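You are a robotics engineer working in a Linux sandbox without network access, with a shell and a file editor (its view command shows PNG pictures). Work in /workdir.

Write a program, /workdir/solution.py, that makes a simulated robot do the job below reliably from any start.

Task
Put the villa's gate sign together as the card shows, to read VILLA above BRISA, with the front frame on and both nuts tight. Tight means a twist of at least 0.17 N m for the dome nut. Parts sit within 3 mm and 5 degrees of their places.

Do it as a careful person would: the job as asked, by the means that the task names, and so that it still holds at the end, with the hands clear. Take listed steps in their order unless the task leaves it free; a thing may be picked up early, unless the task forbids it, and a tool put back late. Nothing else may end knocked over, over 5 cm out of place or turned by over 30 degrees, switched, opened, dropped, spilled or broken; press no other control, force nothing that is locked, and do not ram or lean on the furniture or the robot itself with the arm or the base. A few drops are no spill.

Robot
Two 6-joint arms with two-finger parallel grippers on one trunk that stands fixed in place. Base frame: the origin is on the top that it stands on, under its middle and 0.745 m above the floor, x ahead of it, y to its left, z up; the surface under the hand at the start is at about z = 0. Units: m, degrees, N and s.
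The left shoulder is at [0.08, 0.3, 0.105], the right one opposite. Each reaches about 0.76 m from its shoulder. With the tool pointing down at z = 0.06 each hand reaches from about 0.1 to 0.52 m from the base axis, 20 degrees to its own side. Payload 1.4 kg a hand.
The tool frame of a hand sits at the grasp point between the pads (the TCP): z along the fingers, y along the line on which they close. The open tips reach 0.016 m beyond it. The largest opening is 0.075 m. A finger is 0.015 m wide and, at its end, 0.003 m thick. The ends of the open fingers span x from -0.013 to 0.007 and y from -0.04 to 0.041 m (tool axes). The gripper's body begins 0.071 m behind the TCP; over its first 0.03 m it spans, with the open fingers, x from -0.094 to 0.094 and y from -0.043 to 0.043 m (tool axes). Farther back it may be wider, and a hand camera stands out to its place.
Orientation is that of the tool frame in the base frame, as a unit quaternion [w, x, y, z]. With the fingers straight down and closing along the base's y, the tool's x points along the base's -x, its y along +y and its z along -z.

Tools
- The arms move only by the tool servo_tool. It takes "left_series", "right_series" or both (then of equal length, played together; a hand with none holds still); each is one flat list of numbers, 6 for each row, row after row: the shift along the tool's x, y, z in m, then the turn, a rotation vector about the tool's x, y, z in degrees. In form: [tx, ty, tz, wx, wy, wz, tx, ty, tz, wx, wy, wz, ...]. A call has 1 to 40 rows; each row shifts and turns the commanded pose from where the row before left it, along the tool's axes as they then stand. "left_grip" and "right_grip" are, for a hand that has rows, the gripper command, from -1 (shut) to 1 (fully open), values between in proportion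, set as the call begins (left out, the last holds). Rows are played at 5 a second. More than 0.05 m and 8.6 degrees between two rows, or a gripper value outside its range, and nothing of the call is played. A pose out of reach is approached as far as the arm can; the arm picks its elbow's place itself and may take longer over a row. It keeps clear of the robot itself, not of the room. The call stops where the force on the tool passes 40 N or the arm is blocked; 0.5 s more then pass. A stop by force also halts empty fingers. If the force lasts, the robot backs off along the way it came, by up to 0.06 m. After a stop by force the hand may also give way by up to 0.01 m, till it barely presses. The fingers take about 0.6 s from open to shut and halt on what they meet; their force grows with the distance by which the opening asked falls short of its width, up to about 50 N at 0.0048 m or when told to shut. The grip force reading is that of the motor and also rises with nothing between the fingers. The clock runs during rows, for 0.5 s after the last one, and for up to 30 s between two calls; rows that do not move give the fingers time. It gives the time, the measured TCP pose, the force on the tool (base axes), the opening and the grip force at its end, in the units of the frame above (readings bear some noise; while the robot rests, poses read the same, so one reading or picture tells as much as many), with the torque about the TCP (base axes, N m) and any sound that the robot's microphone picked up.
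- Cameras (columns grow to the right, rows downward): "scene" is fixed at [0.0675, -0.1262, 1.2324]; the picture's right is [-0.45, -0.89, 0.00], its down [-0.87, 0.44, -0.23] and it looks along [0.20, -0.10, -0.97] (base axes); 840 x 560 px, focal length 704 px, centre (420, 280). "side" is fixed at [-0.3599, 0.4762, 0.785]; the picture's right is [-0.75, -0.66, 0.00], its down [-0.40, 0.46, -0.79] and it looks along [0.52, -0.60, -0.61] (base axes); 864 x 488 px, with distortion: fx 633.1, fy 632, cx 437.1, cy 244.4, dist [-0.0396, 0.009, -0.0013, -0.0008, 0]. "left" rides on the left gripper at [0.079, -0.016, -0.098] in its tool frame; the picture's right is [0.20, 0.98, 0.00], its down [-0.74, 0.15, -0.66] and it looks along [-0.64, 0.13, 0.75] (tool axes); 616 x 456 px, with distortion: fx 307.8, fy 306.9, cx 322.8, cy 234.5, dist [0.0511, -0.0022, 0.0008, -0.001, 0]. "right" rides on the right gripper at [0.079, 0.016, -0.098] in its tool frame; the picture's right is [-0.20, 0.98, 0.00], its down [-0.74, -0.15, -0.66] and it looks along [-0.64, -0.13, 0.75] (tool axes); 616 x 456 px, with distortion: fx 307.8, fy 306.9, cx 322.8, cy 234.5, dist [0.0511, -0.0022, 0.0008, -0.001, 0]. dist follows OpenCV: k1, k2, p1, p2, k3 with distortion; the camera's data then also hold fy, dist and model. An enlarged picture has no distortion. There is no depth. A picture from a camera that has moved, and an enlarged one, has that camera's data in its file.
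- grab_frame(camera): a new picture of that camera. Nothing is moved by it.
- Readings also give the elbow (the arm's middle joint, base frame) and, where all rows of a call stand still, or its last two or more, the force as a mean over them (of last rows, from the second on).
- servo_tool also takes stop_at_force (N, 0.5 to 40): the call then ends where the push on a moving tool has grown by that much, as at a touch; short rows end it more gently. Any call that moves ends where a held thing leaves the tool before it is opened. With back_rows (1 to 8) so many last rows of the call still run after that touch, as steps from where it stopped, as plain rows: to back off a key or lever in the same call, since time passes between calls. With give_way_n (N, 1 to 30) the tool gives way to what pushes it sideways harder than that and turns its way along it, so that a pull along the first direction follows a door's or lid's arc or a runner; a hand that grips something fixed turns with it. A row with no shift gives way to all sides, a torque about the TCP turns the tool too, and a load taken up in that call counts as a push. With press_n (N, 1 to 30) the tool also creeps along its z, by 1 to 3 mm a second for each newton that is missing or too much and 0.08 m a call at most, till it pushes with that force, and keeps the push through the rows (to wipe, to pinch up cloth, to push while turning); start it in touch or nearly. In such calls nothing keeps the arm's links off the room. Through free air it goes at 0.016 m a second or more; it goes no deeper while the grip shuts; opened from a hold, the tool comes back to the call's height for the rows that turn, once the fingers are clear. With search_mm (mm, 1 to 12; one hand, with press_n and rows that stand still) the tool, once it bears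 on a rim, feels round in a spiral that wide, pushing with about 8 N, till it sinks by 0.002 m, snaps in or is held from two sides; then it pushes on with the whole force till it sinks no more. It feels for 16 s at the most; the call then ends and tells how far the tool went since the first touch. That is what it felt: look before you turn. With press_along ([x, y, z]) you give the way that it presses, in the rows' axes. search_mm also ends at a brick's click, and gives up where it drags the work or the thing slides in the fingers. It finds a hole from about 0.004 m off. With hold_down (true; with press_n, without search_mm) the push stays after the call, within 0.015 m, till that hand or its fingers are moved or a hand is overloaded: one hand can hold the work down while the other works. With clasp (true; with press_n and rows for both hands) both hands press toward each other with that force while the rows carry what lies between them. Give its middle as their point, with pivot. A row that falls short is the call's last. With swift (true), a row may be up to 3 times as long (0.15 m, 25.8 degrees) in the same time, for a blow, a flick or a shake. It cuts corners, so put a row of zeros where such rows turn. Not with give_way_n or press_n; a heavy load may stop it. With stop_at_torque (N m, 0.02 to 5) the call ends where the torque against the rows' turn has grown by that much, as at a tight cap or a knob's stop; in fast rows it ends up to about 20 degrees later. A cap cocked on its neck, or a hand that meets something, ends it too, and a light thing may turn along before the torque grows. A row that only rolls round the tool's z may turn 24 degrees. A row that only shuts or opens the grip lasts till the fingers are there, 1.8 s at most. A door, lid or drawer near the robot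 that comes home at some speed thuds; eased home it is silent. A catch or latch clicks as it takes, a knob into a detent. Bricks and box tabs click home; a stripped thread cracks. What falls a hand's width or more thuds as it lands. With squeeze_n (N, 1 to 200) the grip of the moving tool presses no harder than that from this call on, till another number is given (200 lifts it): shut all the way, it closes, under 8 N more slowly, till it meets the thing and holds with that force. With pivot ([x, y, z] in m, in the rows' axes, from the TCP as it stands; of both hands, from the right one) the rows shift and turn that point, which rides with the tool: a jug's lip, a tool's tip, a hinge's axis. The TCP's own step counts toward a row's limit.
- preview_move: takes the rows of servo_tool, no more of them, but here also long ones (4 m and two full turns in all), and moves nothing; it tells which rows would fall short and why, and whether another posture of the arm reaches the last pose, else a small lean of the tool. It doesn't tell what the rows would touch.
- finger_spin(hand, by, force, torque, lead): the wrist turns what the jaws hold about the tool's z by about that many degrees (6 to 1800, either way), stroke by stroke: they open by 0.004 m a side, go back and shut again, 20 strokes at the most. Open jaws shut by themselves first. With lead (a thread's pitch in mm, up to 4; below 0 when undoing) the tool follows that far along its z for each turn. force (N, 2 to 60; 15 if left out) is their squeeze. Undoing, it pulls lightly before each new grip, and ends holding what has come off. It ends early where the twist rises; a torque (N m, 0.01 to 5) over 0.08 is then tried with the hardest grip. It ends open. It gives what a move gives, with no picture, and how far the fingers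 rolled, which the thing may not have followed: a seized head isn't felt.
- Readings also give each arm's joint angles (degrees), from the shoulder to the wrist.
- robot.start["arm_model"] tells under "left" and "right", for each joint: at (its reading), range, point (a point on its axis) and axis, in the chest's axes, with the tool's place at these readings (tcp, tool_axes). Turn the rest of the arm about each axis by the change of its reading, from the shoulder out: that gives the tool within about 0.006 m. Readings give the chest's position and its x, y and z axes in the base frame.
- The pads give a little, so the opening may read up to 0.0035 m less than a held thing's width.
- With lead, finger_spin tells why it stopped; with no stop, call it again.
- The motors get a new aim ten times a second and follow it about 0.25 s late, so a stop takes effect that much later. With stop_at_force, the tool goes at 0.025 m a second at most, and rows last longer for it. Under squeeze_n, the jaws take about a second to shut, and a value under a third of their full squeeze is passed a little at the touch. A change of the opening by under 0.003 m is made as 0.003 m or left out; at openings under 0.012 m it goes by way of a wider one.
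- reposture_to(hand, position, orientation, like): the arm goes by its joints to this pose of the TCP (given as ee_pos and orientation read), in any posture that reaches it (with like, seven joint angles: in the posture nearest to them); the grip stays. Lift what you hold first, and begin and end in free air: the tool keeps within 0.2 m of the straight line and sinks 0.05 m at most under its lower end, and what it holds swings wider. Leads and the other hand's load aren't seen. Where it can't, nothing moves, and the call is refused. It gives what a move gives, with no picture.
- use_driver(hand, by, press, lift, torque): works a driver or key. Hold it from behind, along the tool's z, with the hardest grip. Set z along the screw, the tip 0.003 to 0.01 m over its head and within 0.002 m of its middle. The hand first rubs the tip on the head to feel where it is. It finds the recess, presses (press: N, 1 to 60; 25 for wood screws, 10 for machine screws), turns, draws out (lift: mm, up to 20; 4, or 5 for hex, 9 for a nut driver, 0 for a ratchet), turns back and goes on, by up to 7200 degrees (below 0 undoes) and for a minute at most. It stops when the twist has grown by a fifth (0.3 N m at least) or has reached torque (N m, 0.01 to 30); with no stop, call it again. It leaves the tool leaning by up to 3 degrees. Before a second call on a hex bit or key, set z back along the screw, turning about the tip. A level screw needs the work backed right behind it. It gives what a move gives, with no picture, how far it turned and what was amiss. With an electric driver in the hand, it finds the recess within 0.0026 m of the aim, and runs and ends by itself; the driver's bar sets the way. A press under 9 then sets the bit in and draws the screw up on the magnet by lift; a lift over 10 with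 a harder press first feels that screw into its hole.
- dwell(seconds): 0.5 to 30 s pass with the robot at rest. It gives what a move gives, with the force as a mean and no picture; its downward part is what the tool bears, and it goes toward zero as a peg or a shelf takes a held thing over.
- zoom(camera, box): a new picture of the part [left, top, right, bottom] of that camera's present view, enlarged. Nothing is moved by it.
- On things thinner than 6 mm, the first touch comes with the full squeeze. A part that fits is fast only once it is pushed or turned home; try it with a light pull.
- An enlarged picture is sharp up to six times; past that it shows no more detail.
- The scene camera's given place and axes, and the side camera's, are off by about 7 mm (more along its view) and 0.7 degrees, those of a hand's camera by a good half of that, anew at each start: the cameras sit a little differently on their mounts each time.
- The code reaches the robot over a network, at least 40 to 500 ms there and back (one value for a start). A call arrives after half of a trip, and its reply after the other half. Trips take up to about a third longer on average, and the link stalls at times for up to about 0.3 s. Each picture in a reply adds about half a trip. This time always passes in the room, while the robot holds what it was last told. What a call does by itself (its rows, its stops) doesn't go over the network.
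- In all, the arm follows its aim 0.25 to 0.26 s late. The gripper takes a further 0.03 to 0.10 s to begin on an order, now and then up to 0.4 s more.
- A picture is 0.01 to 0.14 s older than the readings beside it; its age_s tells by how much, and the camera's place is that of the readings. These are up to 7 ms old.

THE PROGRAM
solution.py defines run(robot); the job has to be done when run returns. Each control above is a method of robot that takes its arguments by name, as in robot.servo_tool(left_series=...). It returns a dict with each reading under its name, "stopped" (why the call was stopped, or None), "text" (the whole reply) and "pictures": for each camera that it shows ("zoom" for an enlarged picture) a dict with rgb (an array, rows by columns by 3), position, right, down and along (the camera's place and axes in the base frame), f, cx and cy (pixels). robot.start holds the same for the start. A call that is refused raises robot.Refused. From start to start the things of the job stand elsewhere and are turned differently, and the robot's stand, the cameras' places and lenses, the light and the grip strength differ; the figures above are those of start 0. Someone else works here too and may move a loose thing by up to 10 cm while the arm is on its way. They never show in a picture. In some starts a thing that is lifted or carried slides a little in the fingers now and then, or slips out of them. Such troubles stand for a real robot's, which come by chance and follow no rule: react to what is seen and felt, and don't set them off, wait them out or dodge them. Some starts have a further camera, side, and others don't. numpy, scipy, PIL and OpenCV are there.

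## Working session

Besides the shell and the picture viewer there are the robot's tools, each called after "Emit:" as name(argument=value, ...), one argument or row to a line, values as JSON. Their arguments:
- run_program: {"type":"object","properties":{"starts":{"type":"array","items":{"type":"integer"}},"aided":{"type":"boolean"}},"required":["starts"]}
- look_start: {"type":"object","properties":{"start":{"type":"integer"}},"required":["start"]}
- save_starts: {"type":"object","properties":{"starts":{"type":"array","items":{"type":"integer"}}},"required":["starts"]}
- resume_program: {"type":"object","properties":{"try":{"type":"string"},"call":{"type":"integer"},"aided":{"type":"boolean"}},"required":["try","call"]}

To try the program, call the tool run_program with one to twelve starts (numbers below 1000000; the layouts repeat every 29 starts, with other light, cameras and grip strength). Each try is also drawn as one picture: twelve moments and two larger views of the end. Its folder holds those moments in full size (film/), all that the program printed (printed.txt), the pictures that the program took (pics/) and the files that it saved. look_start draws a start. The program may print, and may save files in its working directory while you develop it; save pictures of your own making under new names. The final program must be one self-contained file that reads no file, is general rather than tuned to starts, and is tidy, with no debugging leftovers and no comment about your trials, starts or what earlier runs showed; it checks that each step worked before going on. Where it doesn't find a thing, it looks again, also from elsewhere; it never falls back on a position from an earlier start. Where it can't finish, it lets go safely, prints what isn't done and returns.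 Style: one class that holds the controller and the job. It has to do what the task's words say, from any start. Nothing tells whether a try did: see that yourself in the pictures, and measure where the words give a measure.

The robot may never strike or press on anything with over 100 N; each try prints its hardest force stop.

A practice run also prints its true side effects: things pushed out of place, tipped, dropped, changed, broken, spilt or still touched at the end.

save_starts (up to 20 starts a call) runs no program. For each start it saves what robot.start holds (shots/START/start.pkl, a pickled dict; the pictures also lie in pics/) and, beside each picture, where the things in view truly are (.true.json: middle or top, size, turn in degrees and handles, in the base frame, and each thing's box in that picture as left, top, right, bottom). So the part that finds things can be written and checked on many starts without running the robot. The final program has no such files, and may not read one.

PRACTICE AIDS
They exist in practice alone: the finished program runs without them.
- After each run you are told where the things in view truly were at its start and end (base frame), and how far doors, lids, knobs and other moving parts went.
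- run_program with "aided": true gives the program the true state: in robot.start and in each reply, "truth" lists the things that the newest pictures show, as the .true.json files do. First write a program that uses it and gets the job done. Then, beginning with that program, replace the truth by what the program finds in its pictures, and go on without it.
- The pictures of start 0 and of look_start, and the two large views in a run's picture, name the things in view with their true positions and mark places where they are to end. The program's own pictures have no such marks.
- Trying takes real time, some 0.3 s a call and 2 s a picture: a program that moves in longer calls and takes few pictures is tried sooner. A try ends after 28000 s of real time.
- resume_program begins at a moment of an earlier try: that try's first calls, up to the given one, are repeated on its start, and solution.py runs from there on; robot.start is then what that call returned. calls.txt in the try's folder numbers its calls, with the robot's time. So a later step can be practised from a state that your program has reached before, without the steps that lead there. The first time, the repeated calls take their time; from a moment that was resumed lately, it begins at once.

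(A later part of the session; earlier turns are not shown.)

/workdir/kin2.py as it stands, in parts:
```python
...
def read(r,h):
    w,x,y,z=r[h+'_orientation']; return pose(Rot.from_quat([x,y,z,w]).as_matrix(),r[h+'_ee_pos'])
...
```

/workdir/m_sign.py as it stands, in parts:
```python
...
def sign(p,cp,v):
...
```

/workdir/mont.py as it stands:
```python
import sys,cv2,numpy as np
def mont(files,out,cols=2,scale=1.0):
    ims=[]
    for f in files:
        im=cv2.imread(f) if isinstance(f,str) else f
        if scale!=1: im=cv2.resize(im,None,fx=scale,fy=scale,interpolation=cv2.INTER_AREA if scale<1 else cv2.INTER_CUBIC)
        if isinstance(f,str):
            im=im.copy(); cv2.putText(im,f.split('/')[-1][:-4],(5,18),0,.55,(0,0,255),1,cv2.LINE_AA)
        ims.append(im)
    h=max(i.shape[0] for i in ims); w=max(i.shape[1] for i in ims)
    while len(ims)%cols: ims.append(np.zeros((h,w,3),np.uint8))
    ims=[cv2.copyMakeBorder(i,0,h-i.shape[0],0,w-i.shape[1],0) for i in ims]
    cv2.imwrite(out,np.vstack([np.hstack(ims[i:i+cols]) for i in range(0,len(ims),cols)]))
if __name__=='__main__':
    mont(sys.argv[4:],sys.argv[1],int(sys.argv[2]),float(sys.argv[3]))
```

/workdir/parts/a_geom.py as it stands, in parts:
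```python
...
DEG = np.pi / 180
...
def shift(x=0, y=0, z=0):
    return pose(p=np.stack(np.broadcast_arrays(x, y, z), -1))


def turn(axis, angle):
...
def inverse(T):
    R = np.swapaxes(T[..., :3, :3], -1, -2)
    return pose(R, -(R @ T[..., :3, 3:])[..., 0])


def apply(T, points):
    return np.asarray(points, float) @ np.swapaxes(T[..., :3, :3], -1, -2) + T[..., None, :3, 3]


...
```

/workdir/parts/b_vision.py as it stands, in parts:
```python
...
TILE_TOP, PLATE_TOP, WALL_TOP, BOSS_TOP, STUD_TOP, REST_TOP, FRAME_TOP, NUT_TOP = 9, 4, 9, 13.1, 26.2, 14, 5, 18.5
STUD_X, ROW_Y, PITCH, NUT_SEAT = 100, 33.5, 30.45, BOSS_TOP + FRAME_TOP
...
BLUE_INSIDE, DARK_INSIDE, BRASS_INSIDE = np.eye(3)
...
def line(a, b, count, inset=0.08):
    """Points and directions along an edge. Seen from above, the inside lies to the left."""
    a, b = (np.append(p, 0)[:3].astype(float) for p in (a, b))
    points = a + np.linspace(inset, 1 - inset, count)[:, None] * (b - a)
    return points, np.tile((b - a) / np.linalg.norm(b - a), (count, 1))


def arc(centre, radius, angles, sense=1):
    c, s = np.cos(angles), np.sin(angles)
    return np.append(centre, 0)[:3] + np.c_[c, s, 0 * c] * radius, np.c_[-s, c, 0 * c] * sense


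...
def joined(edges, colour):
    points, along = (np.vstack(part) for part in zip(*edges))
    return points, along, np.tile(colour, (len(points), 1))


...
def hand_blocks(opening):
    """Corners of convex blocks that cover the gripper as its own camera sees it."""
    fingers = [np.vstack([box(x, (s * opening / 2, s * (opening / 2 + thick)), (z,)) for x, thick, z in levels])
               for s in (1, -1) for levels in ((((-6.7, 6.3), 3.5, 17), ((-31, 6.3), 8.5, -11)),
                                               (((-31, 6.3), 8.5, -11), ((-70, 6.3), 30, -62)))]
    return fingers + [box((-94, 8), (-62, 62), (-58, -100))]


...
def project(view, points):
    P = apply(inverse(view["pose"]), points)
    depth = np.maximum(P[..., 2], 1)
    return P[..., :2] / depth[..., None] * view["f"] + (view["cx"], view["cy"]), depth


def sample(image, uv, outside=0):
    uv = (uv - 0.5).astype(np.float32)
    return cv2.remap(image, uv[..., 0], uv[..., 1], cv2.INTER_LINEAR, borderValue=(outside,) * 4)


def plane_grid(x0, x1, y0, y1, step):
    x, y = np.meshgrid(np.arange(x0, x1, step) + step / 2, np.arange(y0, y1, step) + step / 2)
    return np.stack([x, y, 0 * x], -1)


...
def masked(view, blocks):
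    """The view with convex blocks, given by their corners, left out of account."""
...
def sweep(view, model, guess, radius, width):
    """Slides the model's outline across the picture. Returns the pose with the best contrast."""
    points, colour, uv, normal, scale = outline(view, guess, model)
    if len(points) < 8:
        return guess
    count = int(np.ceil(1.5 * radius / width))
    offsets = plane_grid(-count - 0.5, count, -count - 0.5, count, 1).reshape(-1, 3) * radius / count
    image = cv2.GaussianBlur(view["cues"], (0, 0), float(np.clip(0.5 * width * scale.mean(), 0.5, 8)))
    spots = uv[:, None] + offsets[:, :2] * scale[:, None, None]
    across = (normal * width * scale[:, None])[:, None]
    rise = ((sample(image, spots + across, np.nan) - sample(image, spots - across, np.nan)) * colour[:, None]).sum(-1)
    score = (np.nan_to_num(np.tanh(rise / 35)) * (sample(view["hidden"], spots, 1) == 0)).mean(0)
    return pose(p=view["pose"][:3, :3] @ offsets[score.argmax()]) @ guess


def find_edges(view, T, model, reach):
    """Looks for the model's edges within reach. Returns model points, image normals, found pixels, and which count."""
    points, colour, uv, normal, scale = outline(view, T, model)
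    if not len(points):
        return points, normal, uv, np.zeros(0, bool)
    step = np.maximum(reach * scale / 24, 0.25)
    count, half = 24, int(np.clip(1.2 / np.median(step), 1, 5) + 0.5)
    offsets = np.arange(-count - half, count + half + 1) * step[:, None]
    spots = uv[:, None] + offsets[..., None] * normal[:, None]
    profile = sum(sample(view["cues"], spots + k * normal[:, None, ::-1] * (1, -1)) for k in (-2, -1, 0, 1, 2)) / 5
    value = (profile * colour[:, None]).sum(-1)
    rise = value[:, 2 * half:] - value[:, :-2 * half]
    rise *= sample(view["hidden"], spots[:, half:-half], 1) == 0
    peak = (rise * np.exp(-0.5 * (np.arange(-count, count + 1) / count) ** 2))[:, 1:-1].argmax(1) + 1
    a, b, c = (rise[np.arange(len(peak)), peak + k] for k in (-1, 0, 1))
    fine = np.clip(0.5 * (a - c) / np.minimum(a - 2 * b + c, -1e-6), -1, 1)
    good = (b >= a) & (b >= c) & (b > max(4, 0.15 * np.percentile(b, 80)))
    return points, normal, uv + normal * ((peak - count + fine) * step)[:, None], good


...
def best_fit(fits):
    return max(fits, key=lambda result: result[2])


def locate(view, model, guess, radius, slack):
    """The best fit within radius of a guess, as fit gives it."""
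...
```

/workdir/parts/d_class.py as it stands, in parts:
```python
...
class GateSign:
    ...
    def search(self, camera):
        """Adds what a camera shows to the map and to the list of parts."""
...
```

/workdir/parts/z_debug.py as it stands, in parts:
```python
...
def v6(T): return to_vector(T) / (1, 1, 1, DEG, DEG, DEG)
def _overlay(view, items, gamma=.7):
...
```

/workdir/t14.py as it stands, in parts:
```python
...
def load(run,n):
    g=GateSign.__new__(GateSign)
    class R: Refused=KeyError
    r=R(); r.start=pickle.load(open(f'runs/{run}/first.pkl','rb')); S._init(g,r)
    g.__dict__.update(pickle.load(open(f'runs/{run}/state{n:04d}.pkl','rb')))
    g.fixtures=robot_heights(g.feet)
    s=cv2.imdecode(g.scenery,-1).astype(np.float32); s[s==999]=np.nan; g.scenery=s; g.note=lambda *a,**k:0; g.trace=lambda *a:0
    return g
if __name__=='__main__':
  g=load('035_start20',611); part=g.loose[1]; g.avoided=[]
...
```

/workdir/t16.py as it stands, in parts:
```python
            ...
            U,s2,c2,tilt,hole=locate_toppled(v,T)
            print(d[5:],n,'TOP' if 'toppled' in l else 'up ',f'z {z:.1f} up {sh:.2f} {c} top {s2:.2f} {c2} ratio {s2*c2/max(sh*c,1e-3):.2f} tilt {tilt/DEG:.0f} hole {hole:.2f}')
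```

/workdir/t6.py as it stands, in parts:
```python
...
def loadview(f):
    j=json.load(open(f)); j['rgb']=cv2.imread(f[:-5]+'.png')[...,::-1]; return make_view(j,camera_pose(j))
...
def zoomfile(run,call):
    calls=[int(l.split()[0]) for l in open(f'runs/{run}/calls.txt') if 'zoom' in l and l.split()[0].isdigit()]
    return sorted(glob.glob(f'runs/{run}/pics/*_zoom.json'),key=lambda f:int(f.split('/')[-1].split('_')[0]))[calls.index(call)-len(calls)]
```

```bash
cd /workdir; grep -E "==|SETBACK|frame|gripped|sight sign moved .* 0\.[0-6]" runs/050_start11795/trace.txt | grep -vE "spots|hold frame changed \[ ?-?0\.|seen frame None" | cut -c1-150 | head -90
```

```text
333 669s [212] seen frame on sign None [309.81 155.09   9.31   0.92   0.44 -90.61] share 0.95 167 letter 1.00 1.00
335 669s == frame None at [309. 155.  13. -91.] left cost 1.1 grasp 13.8 0.0 to [309. 155. -90.]
340 685s [217] sight sign moved [-0.2   0.4  -0.61  0.24  0.13 -0.  ] 0.89 225
340 685s [218] frame off [-0.86  0.15  0.59 -0.32 -0.26 -0.4 ] 0.94 117
341 685s [219] sight frame moved [-4.85  0.26  0.13 -0.19 -0.05 -0.15] 0.93 116
343 688s [220] sight frame moved [-0.66 -0.2   0.09  0.16 -0.06  0.08] 0.89 109
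345 693s gripped 13.8 force 52.1
347 696s [222] hold frame changed [ 4.89 -0.08  0.06  0.14  0.56  0.13] 0.83 145
350 698s [224] sight sign moved [-0.89  0.32  0.17  0.16  0.11 -0.01] 0.87 222
352 701s [226] sight sign moved [ 0.44 -0.02 -0.44  0.05  0.03 -0.08] 0.82 138
355 706s [227] sight sign moved [-0.34  0.11  0.01 -0.1  -0.06  0.15] 0.83 213
355 706s [228] frame off [-1.    0.52  0.73 -0.24 -0.18 -0.15] 0.94 120
355 706s SETBACK dropped
361 717s [231] seen frame on sign None [310.2  155.11   9.52   0.74   0.45 -90.39] share 0.95 167 letter 1.00 1.00
363 717s == frame None at [309. 155.  13. -90.] left cost 1.8 grasp 13.8 0.4 to [309. 155. -90.]
368 733s [236] sight sign moved [ 0.3   0.17 -0.57  0.19  0.02  0.11] 0.81 211
368 733s [237] frame off [-0.76  0.62  0.53 -0.31 -0.12 -0.09] 0.95 122
369 733s [238] sight frame moved [-0.56 -0.03  0.21 -0.12 -0.12  0.04] 0.96 124
371 736s [239] sight frame moved [ 0.78  0.41 -0.57  0.05  0.16 -0.08] 0.83 105
373 741s gripped 13.5 force 52.4
378 746s [243] sight sign moved [-0.02  0.46  0.17  0.13  0.11  0.04] 0.86 226
380 749s [245] sight sign moved [-0.09  0.12 -0.49  0.16 -0.14 -0.12] 0.83 145
383 754s [246] sight sign moved [-1.11  0.53 -0.02 -0.12  0.03  0.31] 0.78 204
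383 754s [247] frame off [-7.24  1.04  6.76 -4.84 -0.52 -0.33] 0.77 90
383 754s SETBACK dropped
389 765s [250] seen frame on sign None [307.71 151.38  -2.42  -3.75   3.94 -90.27] share 0.33 103 letter 1.00 1.00
398 780s [254] seen frame on sign None [307.52 151.54  -1.63  -4.08   3.82 -90.36] share 0.34 106 letter 1.00 1.00
405 791s [256] seen frame on sign None [307.58 151.51  -1.79  -3.95   3.96 -90.27] share 0.34 105 letter 1.00 1.00
485 926s [273] survey: missing {'frame': 1}
485 926s SETBACK not found: frame
490 934s [276] seen frame on sign None [307.69 151.41  -2.31  -3.81   3.91 -90.28] share 0.35 109 letter 1.00 1.00
499 948s [280] seen frame on sign None [307.44 151.58  -1.33  -3.92   4.03 -90.29] share 0.33 104 letter 1.00 1.00
506 959s [282] seen frame on sign None [307.53 151.54  -1.62  -4.1    3.85 -90.33] share 0.36 111 letter 1.00 1.00
584 1093s [297] survey: missing {'frame': 1}
584 1093s SETBACK not found: frame
589 1100s [300] seen frame on sign None [307.72 151.4   -2.39  -3.81   3.9  -90.27] share 0.35 110 letter 1.00 1.00
599 1114s [305] seen frame on sign None [307.61 151.48  -2.04  -3.79   3.99 -90.28] share 0.36 112 letter 1.00 1.00
606 1126s [307] seen frame on sign None [307.4  151.59  -1.08  -4.01   4.07 -90.25] share 0.34 107 letter 1.00 1.00
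628 1165s == frame None at [314. 167.  13. -93.] left cost 2.2 grasp 13.8 0.4 to [309. 155. -90.]
632 1173s [315] sight frame moved [14.4  -3.74  6.76 -4.48  0.25  3.04] 0.77 108
634 1176s [316] sight frame moved [-2.03 -0.09 -0.91  0.43  0.11 -0.07] 0.47 90
636 1179s [317] sight frame moved [ 0.55 -0.04  0.34 -0.24  0.04  0.18] 0.52 102
639 1185s [318] sight frame moved [-0.24 -0.01 -0.13 -0.07 -0.07  0.01] 0.49 96
641 1189s gripped 13.8 force 51.8
643 1192s [320] hold frame changed [ 1.35  0.06  8.    2.87 -0.49  0.04] 0.78 123
643 1192s SETBACK the frame has slid in the fingers
657 1216s == frame None at [321. 140.  13. -90.] left cost 2.4 grasp 13.8 0.4 to [308. 155. -90.]
662 1232s [328] sight frame moved [-1.49 -2.65  9.85 -3.83 -2.25  0.49] 0.49 95
664 1235s [329] sight frame moved [-0.45 -0.19 -2.26  1.66 -1.28 -0.72] 0.68 130
666 1237s [330] sight frame moved [ 0.18  0.65 -0.16  0.14 -0.09 -0.05] 0.68 131
668 1242s gripped 13.8 force 51.9
673 1248s [334] sight sign moved [-1.73 -0.89  0.3  -0.11  0.4   0.  ] 0.87 203
675 1250s [336] sight sign moved [ 0.18  0.21 -0.07  0.14 -0.06  0.05] 0.82 132
678 1256s [337] sight sign moved [-0.23  0.09 -0.09  0.14 -0.01 -0.11] 0.73 186
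678 1256s [338] frame off [ 1.45  2.    1.11 -1.58  1.3   0.57] 0.72 98
678 1256s SETBACK dropped
685 1266s [342] seen frame on sign None [300.97 156.04  41.65   5.15   3.26 -88.98] share 0.29 92 letter 1.00 1.00
696 1282s [348] seen frame on sign None [301.32 155.97  40.14   5.26   2.97 -88.91] share 0.28 88 letter 1.00 1.00
704 1294s [351] seen frame on sign None [300.24 156.49  44.86   5.92   5.33 -88.42] share 0.29 90 letter 1.00 1.00
783 1430s [367] survey: missing {'frame': 1}
783 1430s SETBACK not found: frame
789 1437s [371] seen frame on sign None [300.23 156.19  44.06   5.25   4.06 -89.01] share 0.29 91 letter 1.00 1.00
800 1453s [377] seen frame on sign None [299.73 156.41  45.83   5.66   5.36 -88.78] share 0.27 85 letter 1.00 1.00
808 1465s [380] seen frame on sign None [300.95 156.13  41.87   5.54   4.13 -88.7 ] share 0.27 83 letter 1.00 1.00
829 1504s == frame None at [310. 161.  13. -89.] left cost 3.4 grasp 13.8 0.4 to [309. 155. -90.]
833 1511s [387] sight sign moved [ 0.55  0.66 -0.33 -0.01 -0.26  0.05] 0.76 198
833 1511s [388] frame off [ 2.34  2.54  2.64 -4.87 -0.76  0.23] 0.74 89
834 1511s [389] sight frame moved [ 8.45  0.73  2.83 -3.91 -0.6  -1.73] 0.52 100
836 1514s [390] sight frame moved [-1.56 -0.05  0.23 -0.77  0.17 -0.11] 0.53 103
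838 1517s [391] sight frame moved [ 0.27  0.08 -0.07 -0.05  0.57  0.25] 0.73 91
840 1522s gripped 13.8 force 51.7
842 1525s [393] hold frame changed [-1.73  0.19  3.66  1.7  -3.3   0.14] 0.73 119
845 1528s [395] sight sign moved [ 0.87  0.54  0.04 -0.44 -0.18 -0.09] 0.85 170
847 1530s [397] sight sign moved [ 0.04  0.18  0.17  0.19 -0.24  0.16] 0.84 169
850 1536s [398] sight sign moved [-1.24 -0.43 -1.06  0.08  0.    0.11] 0.55 146
850 1536s [399] frame off [ 1.38 -2.13  2.48  1.98  0.54 -0.28] 0.63 88
850 1536s SETBACK dropped
855 1544s [402] seen frame on sign None [304.38 156.25  26.1    6.24  -5.68 -90.5 ] share 0.43 135 letter 1.00 1.00
857 1544s == frame None at [308. 155.  13. -91.] left cost 4.4 grasp 13.8 1.8 to [309. 155. -90.]
862 1560s [407] sight sign moved [ 0.73  0.59 -0.46  0.17  0.11  0.01] 0.69 191
862 1560s [408] frame off [-3.98 -0.83  4.54 -0.44  0.35 -0.1 ] 0.50 65
863 1560s [409] sight frame moved [ 1.01 -2.05  0.06  0.42 -0.27  0.15] 0.46 97
865 1564s [410] sight frame moved [-0.04  0.87  0.14 -0.94  0.27 -0.19] 0.45 95
867 1567s [411] sight frame moved [ 0.2  -0.46 -0.34  0.39 -0.02  0.11] 0.45 94
869 1571s gripped 14.3 force 52.2
871 1574s [413] hold frame changed [-1.71  0.43 11.84 11.   -0.05 -0.04] 0.97 157
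871 1574s SETBACK the frame has slid in the fingers
```

```bash
cd /workdir; d=runs/050_start11795; python3 mont.py view/a.png 3 0.85 $d/n0247.jpg $d/n0338.jpg $d/n0399.jpg $d/n0250.jpg $d/n0342.jpg $d/n0402.jpg
```

```text
(no output)
```

View /workdir/view/a.png

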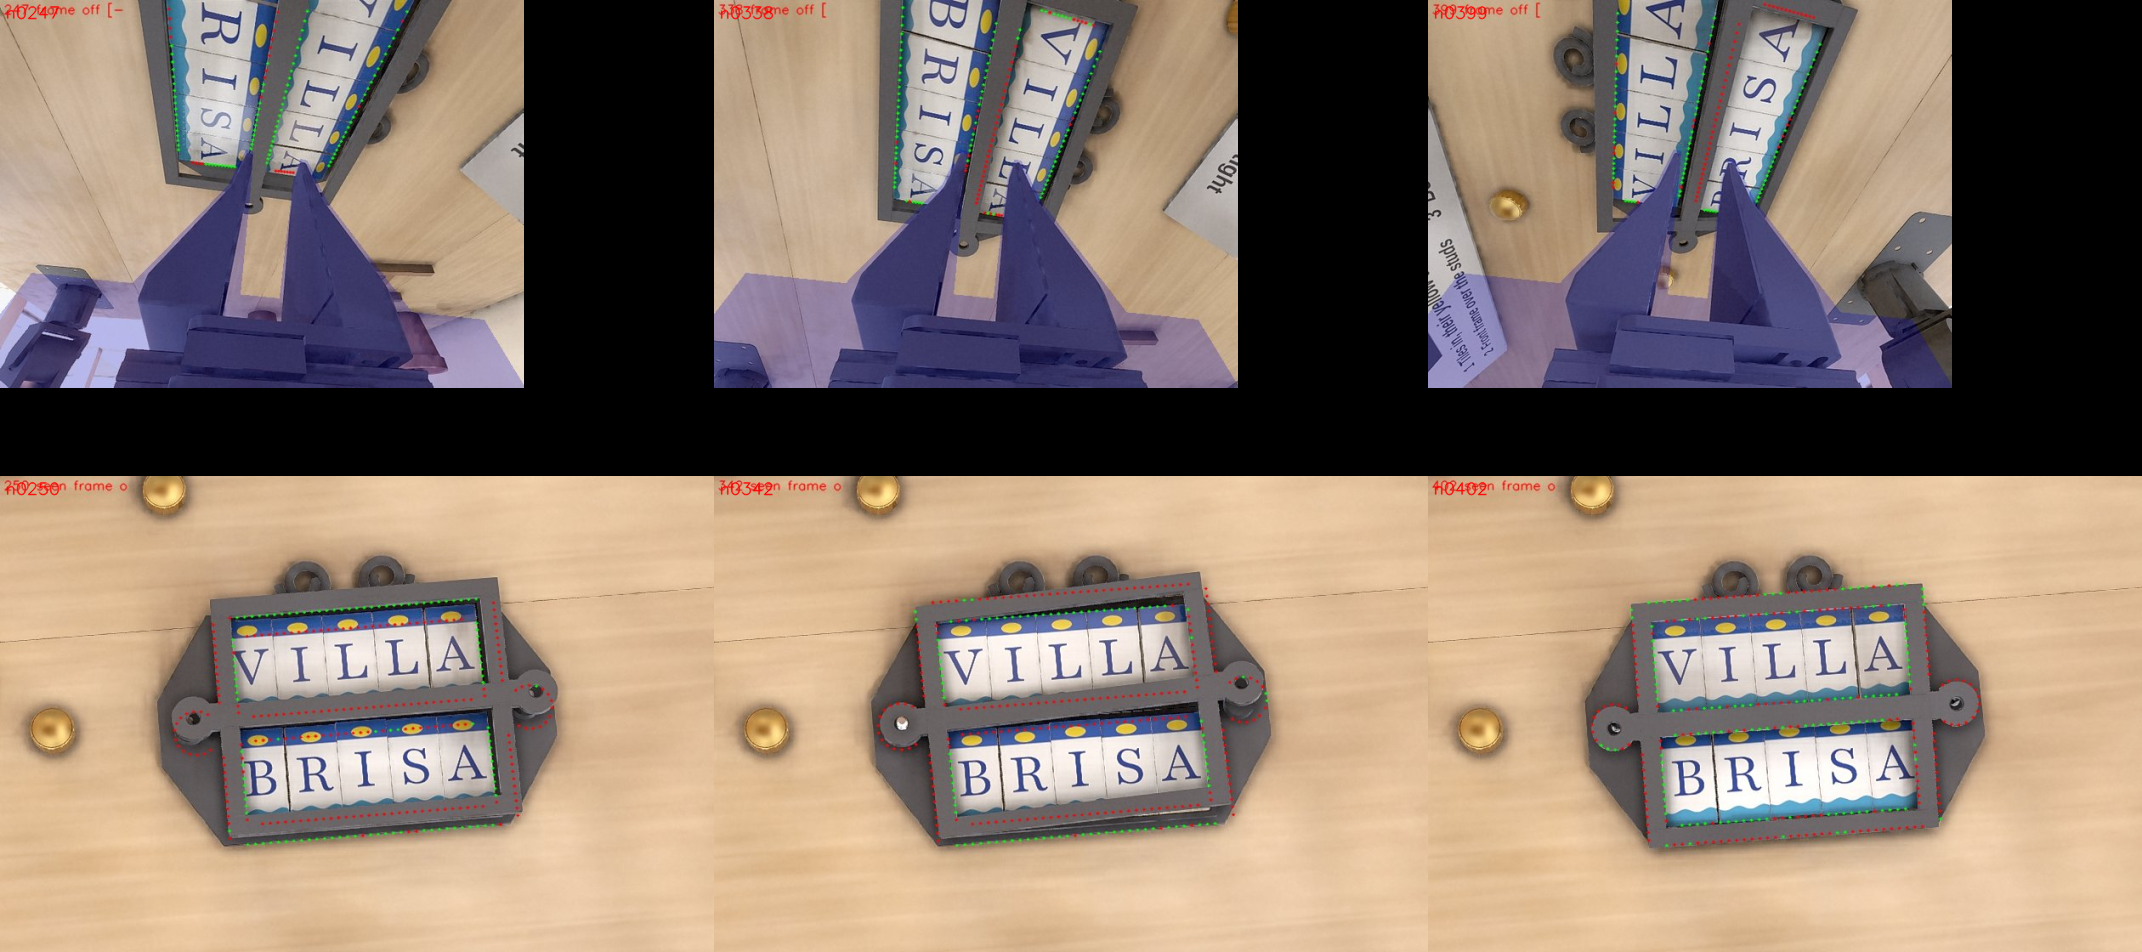

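```bash
cd /workdir; export PYTHONPATH=.:/tmp:$PYTHONPATH; grep -l "drop" runs/0[34]*/printed.txt | tr '\n' ' '; grep -B12 "held thing left" runs/0[34]*_start*/trace.txt | grep -c "hold frame"; cat > /tmp/w4.py <<'EOF'
from t14 import *
import re,inspect
src=inspect.getsource(S.find_edges).replace('''    value = (profile * colour[:, None]).sum(-1)
    rise = value[:, 2 * half:] - value[:, :-2 * half]
''','''    rise = contrast(profile[:, 2 * half:] - profile[:, :-2 * half], colour)
''')+inspect.getsource(S.sweep).replace("((sample(image, spots + across, np.nan) - sample(image, spots - across, np.nan)) * colour[:, None]).sum(-1)","contrast(sample(image, spots + across, np.nan) - sample(image, spots - across, np.nan), colour)")+'''
def contrast(step, colour):
    return np.where(colour.any(-1)[:, None], (step * colour[:, None]).sum(-1), np.linalg.norm(step[..., :2], axis=-1))
'''
exec(src,S.__dict__)
def face_edges(eye):
    sides = (((85, 70.7), (-85, 70.7), 34), ((85, 14), (85, 70.7), 12), ((85, -70.7), (85, -14), 12),
             ((-74, 60), (74, 60), 30), ((74, 60), (74, 6.9), 12), ((74, 6.9), (-74, 6.9), 30),
             ((-74, 6.9), (-74, 60), 12))
    edges = [line(*side, 0.06) for side in sides] + [arc((STUD_X, 0), 12.95, np.linspace(-2.2, 2.2, 14))]
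    p,a,c=joined([(p*s,a*s) for p,a in edges for s in (1,-1)],np.zeros(3))
    return p+(0,0,FRAME_TOP-.15),a,c
if __name__=='__main__':
  run='050_start11795'; out=[]
  L=open(f'runs/{run}/trace.txt').read().splitlines()
  calls={int(re.search(r'\[(\d+)\]',l)[1]):int(l.split()[0]) for l in L if re.match(r'\d+ \d+s \[\d+\]',l)}
  zs=sorted(glob.glob(f'runs/{run}/pics/*_zoom.json'),key=lambda f:int(f.split('/')[-1].split('_')[0]))
  print(len(zs),zs[:2],zs[-1]); print(open(f'runs/{run}/calls.txt').read().splitlines()[352:366])
  g=load(run,335); P=g.sign['mapped']@shift(z=BOSS_TOP)
  for n in (212,250,342,402):
    v=loadview(zoomfile(run,calls[n]+30))
    for name,m in (('face',face_edges),):
        R=[locate(v,m,P@shift(z=z),12,(6,6,8,6,6,6)) for z in (0,)]
        T,sh,c=best_fit(R); print(n,name,v6(inverse(P)@T),f'{sh:.2f}',c)
        out.append(S._overlay(v,[(m,T)])[100:460,170:680])
  cv2.imwrite('view/a.png',cv2.resize(np.vstack([np.hstack(out[:2]),np.hstack(out[2:])]),None,fx=1.3,fy=1.3))
EOF
python3 /tmp/w4.py
```

```text
runs/041_start19/printed.txt runs/043_start26/printed.txt runs/045_start26/printed.txt 8
248 ['runs/050_start11795/pics/403_zoom.json', 'runs/050_start11795/pics/410_zoom.json'] runs/050_start11795/pics/966_zoom.json
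['353 653.0 s servo_tool', '354 653.4 s zoom', '355 654.6 s servo_tool', '356 654.9 s preview_move', '357 656.9 s servo_tool', '358 657.3 s preview_move', '359 663.1 s servo_tool', '360 668.9 s servo_tool', '361 669.2 s zoom', '362 670.2 s zoom', '363 671.2 s zoom', '364 671.8 s zoom', '365 673.1 s zoom', '366 674.4 s preview_move']
212 face [ 0.04  0.46 -3.49  2.91  0.43 -0.38] 0.56 174
250 face [  3.32 -11.63  -2.2   10.71   2.69   0.25] 0.46 143
342 face [ -0.27 -14.38  16.78  -4.16   4.13   1.21] 0.44 136
402 face [-1.37 -5.94 17.06 12.11  3.11  0.13] 0.68 211
```

View /workdir/view/a.png

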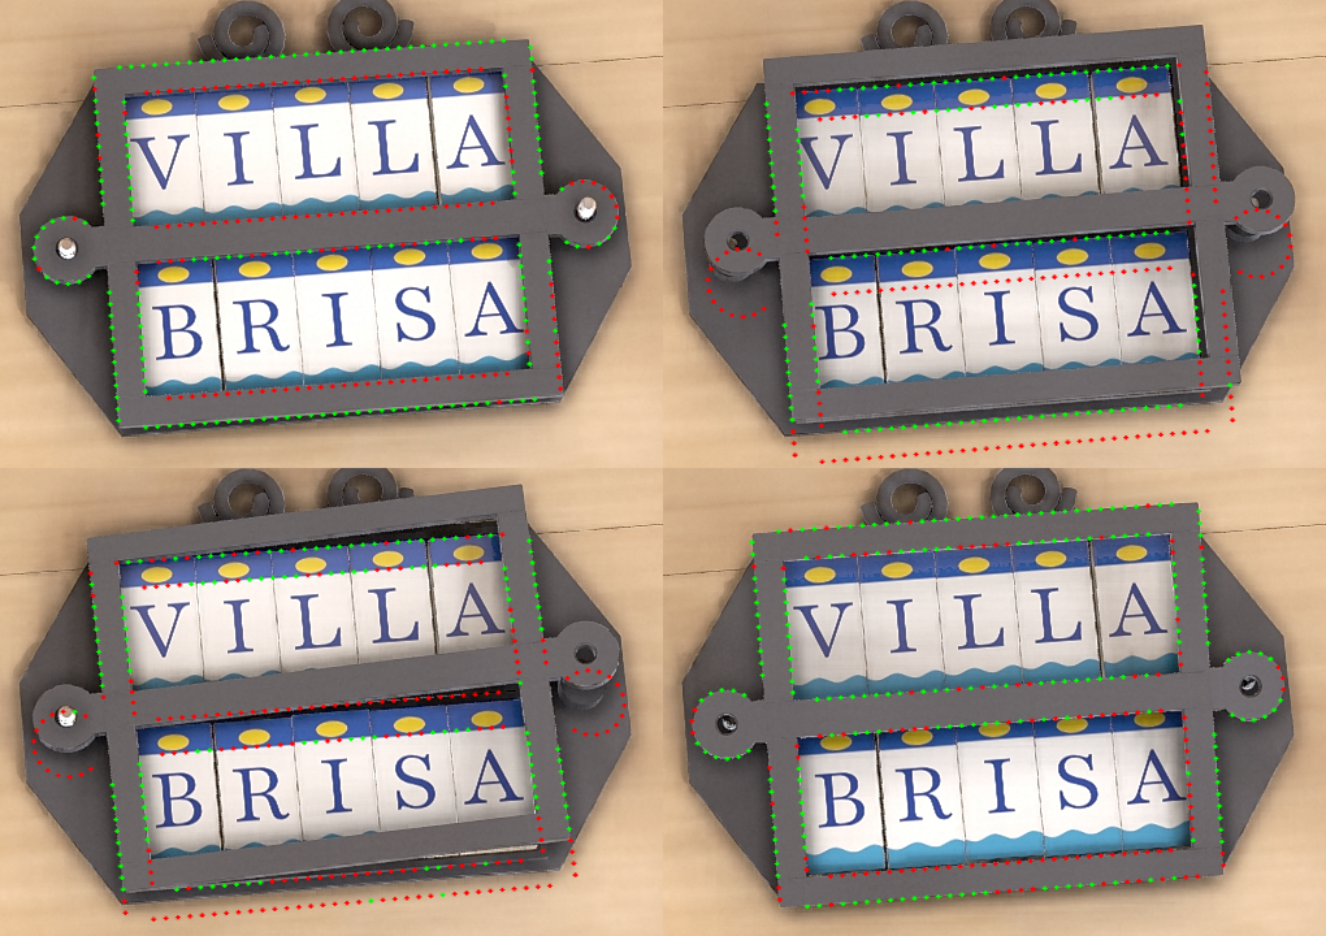

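```bash
cd /workdir; python3 - <<'EOF'
import glob,re
from collections import Counter
C=Counter(); n=0
for f in sorted(glob.glob('runs/0[23]*/trace.txt')+glob.glob('runs/04[0268]*/trace.txt')):
    txt=open(f).read(); 
    for blk in txt.split('== ')[1:]:
        kind=blk.split()[0]
        if 'gripped' in blk: C[kind,'picks']+=1
        m=re.search(r'left the tool|slipped out|slid in',blk)
        if m:
            stage='hover' if 'hover 24' in blk[:m.start()] or 'hover 30' in blk[:m.start()] or 'hover 16' in blk[:m.start()] else 'carried' if 'sight sign' in blk[:m.start()] else 'travel' if 'hold ' in blk[:m.start()] else 'lift'
            C[kind,m[0],stage]+=1
for k in sorted(C): print(k,C[k])
EOF
```

```text
('frame', 'left the tool', 'lift') 1
('frame', 'left the tool', 'travel') 5
('frame', 'picks') 67
('lying', 'left the tool', 'travel') 1
('lying', 'picks') 2
('nut', 'left the tool', 'hover') 1
('nut', 'left the tool', 'lift') 4
('nut', 'left the tool', 'travel') 4
('nut', 'picks') 137
('tile', 'left the tool', 'lift') 4
('tile', 'left the tool', 'travel') 2
('tile', 'picks') 708
('tile', 'slid in', 'carried') 1
('tile', 'slid in', 'travel') 6
('toppled', 'left the tool', 'lift') 1
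('toppled', 'left the tool', 'travel') 1
('toppled', 'picks') 7
('upturned', 'picks') 4
```

```bash
cd /workdir; export PYTHONPATH=.:/tmp:$PYTHONPATH; cat > /tmp/w5.py <<'EOF'
from t14 import *
import re
def face_edges(eye):
    sides = (((85, 70.7), (-85, 70.7), 34), ((85, 14), (85, 70.7), 12), ((85, -70.7), (85, -14), 12),
             ((-74, 60), (74, 60), 30), ((74, 60), (74, 6.9), 12), ((74, 6.9), (-74, 6.9), 30),
             ((-74, 6.9), (-74, 60), 12))
    edges = [line(*side, 0.06) for side in sides] + [arc((STUD_X, 0), 12.95, np.linspace(-2.2, 2.2, 14))]
    p,a,c=joined([(p*s,a*s) for p,a in edges for s in (1,-1)],DARK_INSIDE)
    return p+(0,0,FRAME_TOP-.15),a,c
def keyed(view, T):
    uv = project(view, apply(T, plane_grid(-76, 76, -62, 62, 2) + (0, 0, FRAME_TOP)))[0]
    rgb = sample(view["image"], uv)[sample(view["hidden"], uv, 1) == 0]
    light = rgb.mean(1)
    grey = rgb[(np.ptp(rgb, axis=1) < 0.25 * light) & (light < 0.7 * np.percentile(light, 85))]
    top = np.percentile(grey, 65, 0)
    d = np.linalg.norm(np.log(view["image"] + 12) - np.log(top + 12), axis=-1)
    return {**view, "cues": np.dstack([0*d, 100 * np.tanh(d / 0.5), 0*d]).astype(np.float32)}
if __name__=='__main__':
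  run='050_start11795'; out=[]
  L=open(f'runs/{run}/trace.txt').read().splitlines()
  calls={int(re.search(r'\[(\d+)\]',l)[1]):int(l.split()[0]) for l in L if re.match(r'\d+ \d+s \[\d+\]',l)}
  g=load(run,335); g.framed=True
  for n in (212,250,342,402,228,247,338,399,316,408,329,390):
    v=loadview(zoomfile(run,calls[n]+30)); T=g.sign['mapped']
    if v['pose'][2,3]<500:
        tool=v['pose']@inverse(g.mount['left']); v=masked(v,[apply(tool,b) for b in hand_blocks(27)])
        T,sh,c=best_fit([locate(v,g.sign_model,g.sign['mapped']@shift(x,y,z),25,(30,30,20,5,5,5)) for x,y,z in ((0,0,0),(0,0,15),(0,0,-15),(20,0,0),(-20,0,0),(0,20,0),(0,-20,0))])
    P=T@shift(z=BOSS_TOP); k=keyed(v,P)
    R=[locate(k,face_edges,P@shift(z=z)@turn(0,a*DEG),12,(6,6,8,6,6,6)) for z,a in ((0,0),(13,10),(13,-10))]
    T,sh,c=best_fit(R); print(n,v6(inverse(P)@T),f'{sh:.2f}',c,[round(r[1],2) for r in R])
    k['image']=np.dstack([k['cues'][...,1]*2]*3)
    im=S._overlay(k,[(face_edges,T)]); out.append(im[100:460,170:680] if v['pose'][2,3]>500 else im[:360,50:560])
  cv2.imwrite('view/a.png',np.vstack([np.hstack(out[k:k+4]) for k in (0,4,8)]))
EOF
python3 /tmp/w5.py
```

```text
212 [ 0.04  0.2  -0.41  0.13  0.69 -0.34] 0.88 273 [np.float64(0.87), np.float64(0.88), np.float64(0.85)]
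250 [ 3.61  0.69 12.22 -0.19  0.77  0.21] 0.74 230 [np.float64(0.74), np.float64(0.73), np.float64(0.74)]
342 [-0.18  2.96  6.53 -0.48 -1.76  1.82] 0.62 195 [np.float64(0.62), np.float64(0.62), np.float64(0.62)]
402 [-1.28 -5.14 14.14 12.09  1.7  -0.13] 0.91 284 [np.float64(0.91), np.float64(0.89), np.float64(0.91)]
228 [ 0.13  0.48  0.26  0.29  0.37 -0.18] 0.91 190 [np.float64(0.91), np.float64(0.88), np.float64(0.9)]
247 [ 4.84  0.39 12.87  0.25  0.71  0.11] 0.71 142 [np.float64(0.71), np.float64(0.71), np.float64(0.7)]
338 [ 0.78  3.28  6.46 -1.42 -2.84  1.55] 0.74 156 [np.float64(0.74), np.float64(0.72), np.float64(0.7)]
399 [-0.95 -4.84 12.99 12.49 -0.33 -0.24] 0.88 189 [np.float64(0.88), np.float64(0.87), np.float64(0.85)]
316 [ 2.94  0.17 13.61  0.68 -0.16  0.26] 0.68 123 [np.float64(0.47), np.float64(0.68), np.float64(0.58)]
408 [-1.4  -4.62 12.33 11.85  0.14 -0.56] 0.74 146 [np.float64(0.52), np.float64(0.74), np.float64(0.4)]
329 [16.15  9.6   7.8  -1.38 -2.98  0.52] 0.74 141 [np.float64(0.69), np.float64(0.54), np.float64(0.74)]
390 [-0.11  3.35  6.68 -1.72 -3.55  1.53] 0.75 144 [np.float64(0.75), np.float64(0.75), np.float64(0.73)]
```

View /workdir/view/a.png

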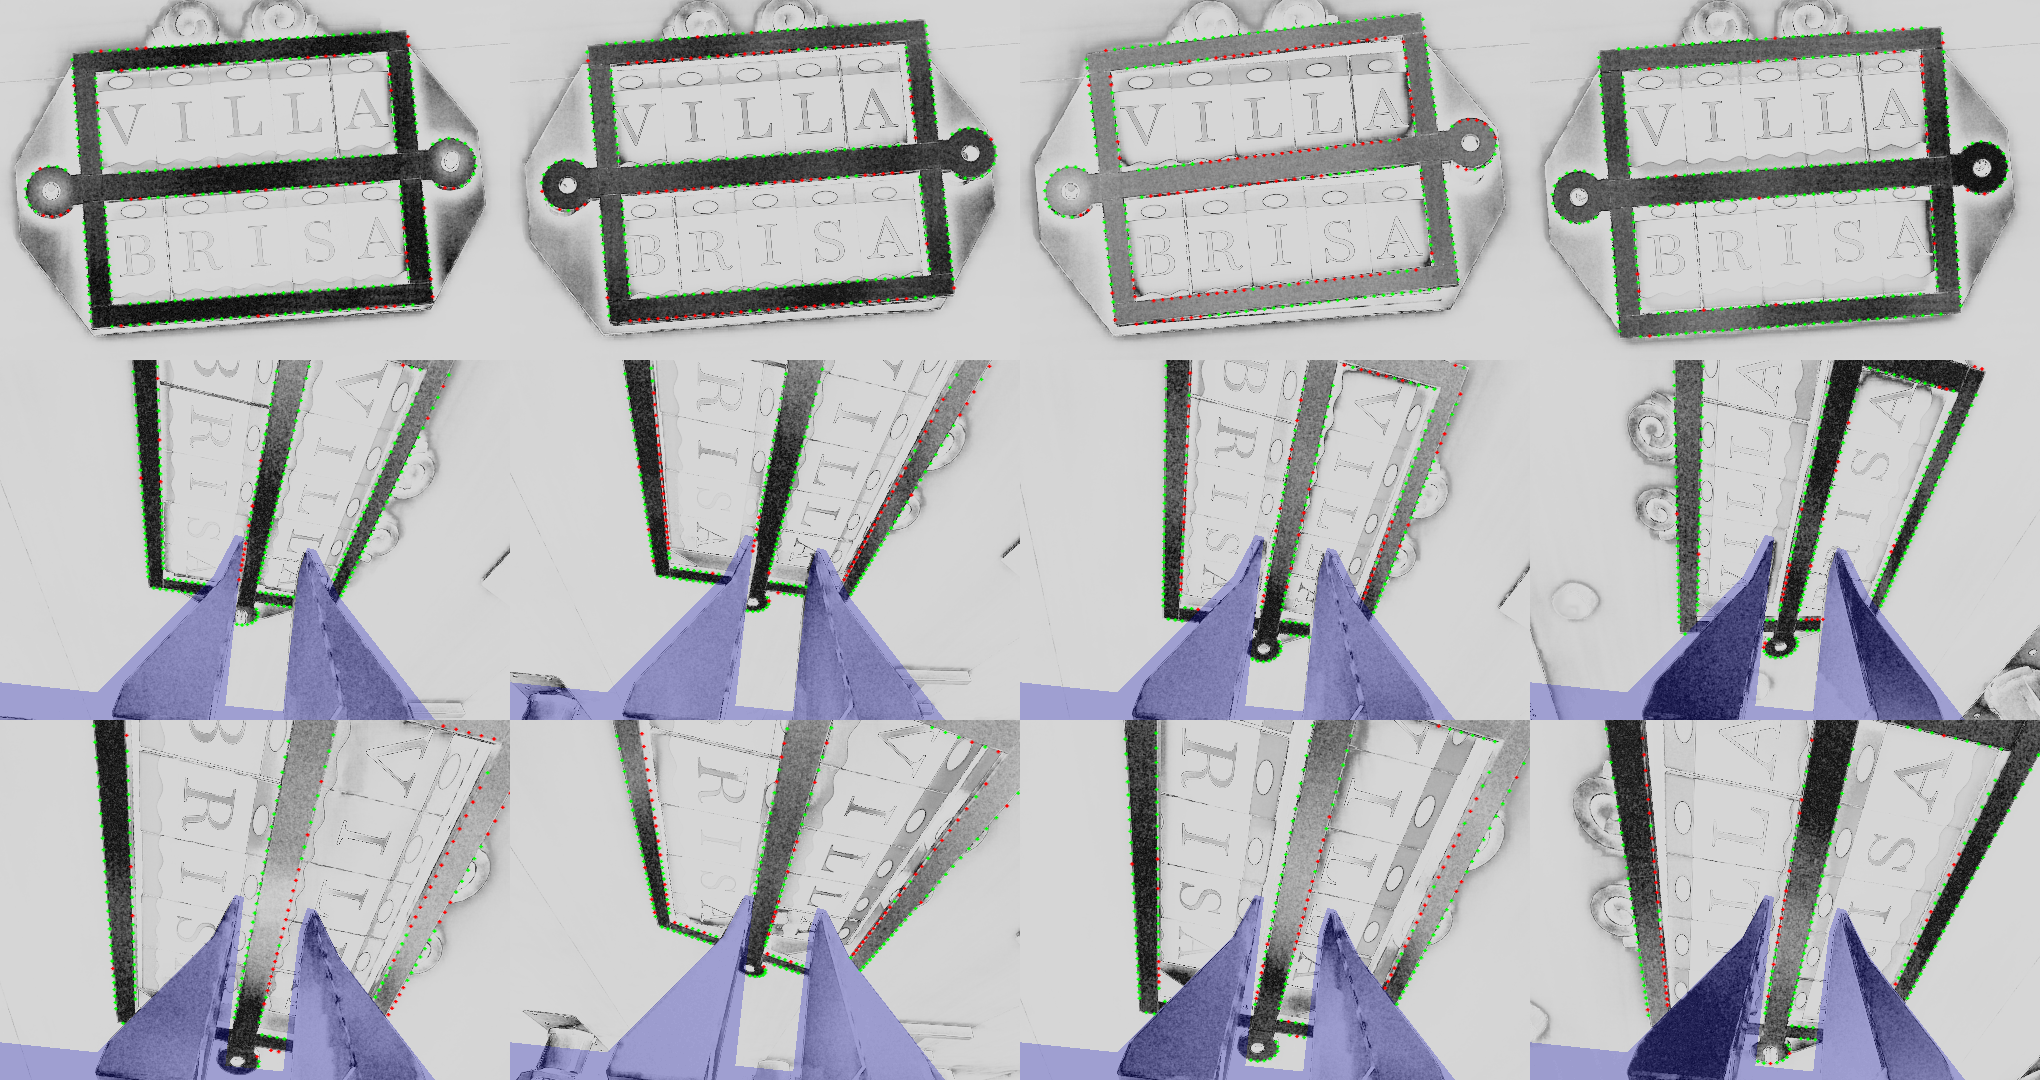

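```bash
cd /workdir; ls; wc -l parts/*.py; cat /tmp/w5.py
```

```text
C16.npy
__pycache__
an2.py
an3.py
an4.py
an5.py
build.py
core.py
dev.py
e1.py
e2.py
e3.py
e4.py
e5.py
ed.py
ex.sh
exp
gp.pkl
kd.pkl
keep
kin.py
kin2.py
lg.py
m_fing.py
m_fing2.py
m_frame.py
m_scroll.py
m_scroll2.py
m_sign.py
m_sign2.py
m_tile.py
m_tile2.py
meas.py
mont.py
o1.txt
o2.txt
offline.py
parts
parts_ctx3
pics
plotlog.py
resume.txt
runs
sb.py
scv.pkl
seed.txt
shots
solution.py
start0
sv.pkl
t1.py
t10.py
t11.py
t12.py
t13.py
t14.py
t15.py
t16.py
t2.py
t3.py
t4.py
t5.py
t6.py
t7.py
t8.py
t9.py
tools_plot.py
tv.pkl
view
   136 parts/a_geom.py
   462 parts/b_vision.py
    90 parts/c_grasp.py
  1143 parts/d_class.py
    60 parts/z_debug.py
  1891 total
from t14 import *
import re
def face_edges(eye):
    sides = (((85, 70.7), (-85, 70.7), 34), ((85, 14), (85, 70.7), 12), ((85, -70.7), (85, -14), 12),
             ((-74, 60), (74, 60), 30), ((74, 60), (74, 6.9), 12), ((74, 6.9), (-74, 6.9), 30),
             ((-74, 6.9), (-74, 60), 12))
    edges = [line(*side, 0.06) for side in sides] + [arc((STUD_X, 0), 12.95, np.linspace(-2.2, 2.2, 14))]
    p,a,c=joined([(p*s,a*s) for p,a in edges for s in (1,-1)],DARK_INSIDE)
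    return p+(0,0,FRAME_TOP-.15),a,c
def keyed(view, T):
    uv = project(view, apply(T, plane_grid(-76, 76, -62, 62, 2) + (0, 0, FRAME_TOP)))[0]
    rgb = sample(view["image"], uv)[sample(view["hidden"], uv, 1) == 0]
    light = rgb.mean(1)
    grey = rgb[(np.ptp(rgb, axis=1) < 0.25 * light) & (light < 0.7 * np.percentile(light, 85))]
    top = np.percentile(grey, 65, 0)
    d = np.linalg.norm(np.log(view["image"] + 12) - np.log(top + 12), axis=-1)
    return {**view, "cues": np.dstack([0*d, 100 * np.tanh(d / 0.5), 0*d]).astype(np.float32)}
if __name__=='__main__':
  run='050_start11795'; out=[]
  L=open(f'runs/{run}/trace.txt').read().splitlines()
  calls={int(re.search(r'\[(\d+)\]',l)[1]):int(l.split()[0]) for l in L if re.match(r'\d+ \d+s \[\d+\]',l)}
  g=load(run,335); g.framed=True
  for n in (212,250,342,402,228,247,338,399,316,408,329,390):
    v=loadview(zoomfile(run,calls[n]+30)); T=g.sign['mapped']
    if v['pose'][2,3]<500:
        tool=v['pose']@inverse(g.mount['left']); v=masked(v,[apply(tool,b) for b in hand_blocks(27)])
        T,sh,c=best_fit([locate(v,g.sign_model,g.sign['mapped']@shift(x,y,z),25,(30,30,20,5,5,5)) for x,y,z in ((0,0,0),(0,0,15),(0,0,-15),(20,0,0),(-20,0,0),(0,20,0),(0,-20,0))])
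    P=T@shift(z=BOSS_TOP); k=keyed(v,P)
    R=[locate(k,face_edges,P@shift(z=z)@turn(0,a*DEG),12,(6,6,8,6,6,6)) for z,a in ((0,0),(13,10),(13,-10))]
    T,sh,c=best_fit(R); print(n,v6(inverse(P)@T),f'{sh:.2f}',c,[round(r[1],2) for r in R])
    k['image']=np.dstack([k['cues'][...,1]*2]*3)
    im=S._overlay(k,[(face_edges,T)]); out.append(im[100:460,170:680] if v['pose'][2,3]>500 else im[:360,50:560])
  cv2.imwrite('view/a.png',np.vstack([np.hstack(out[k:k+4]) for k in (0,4,8)]))
```

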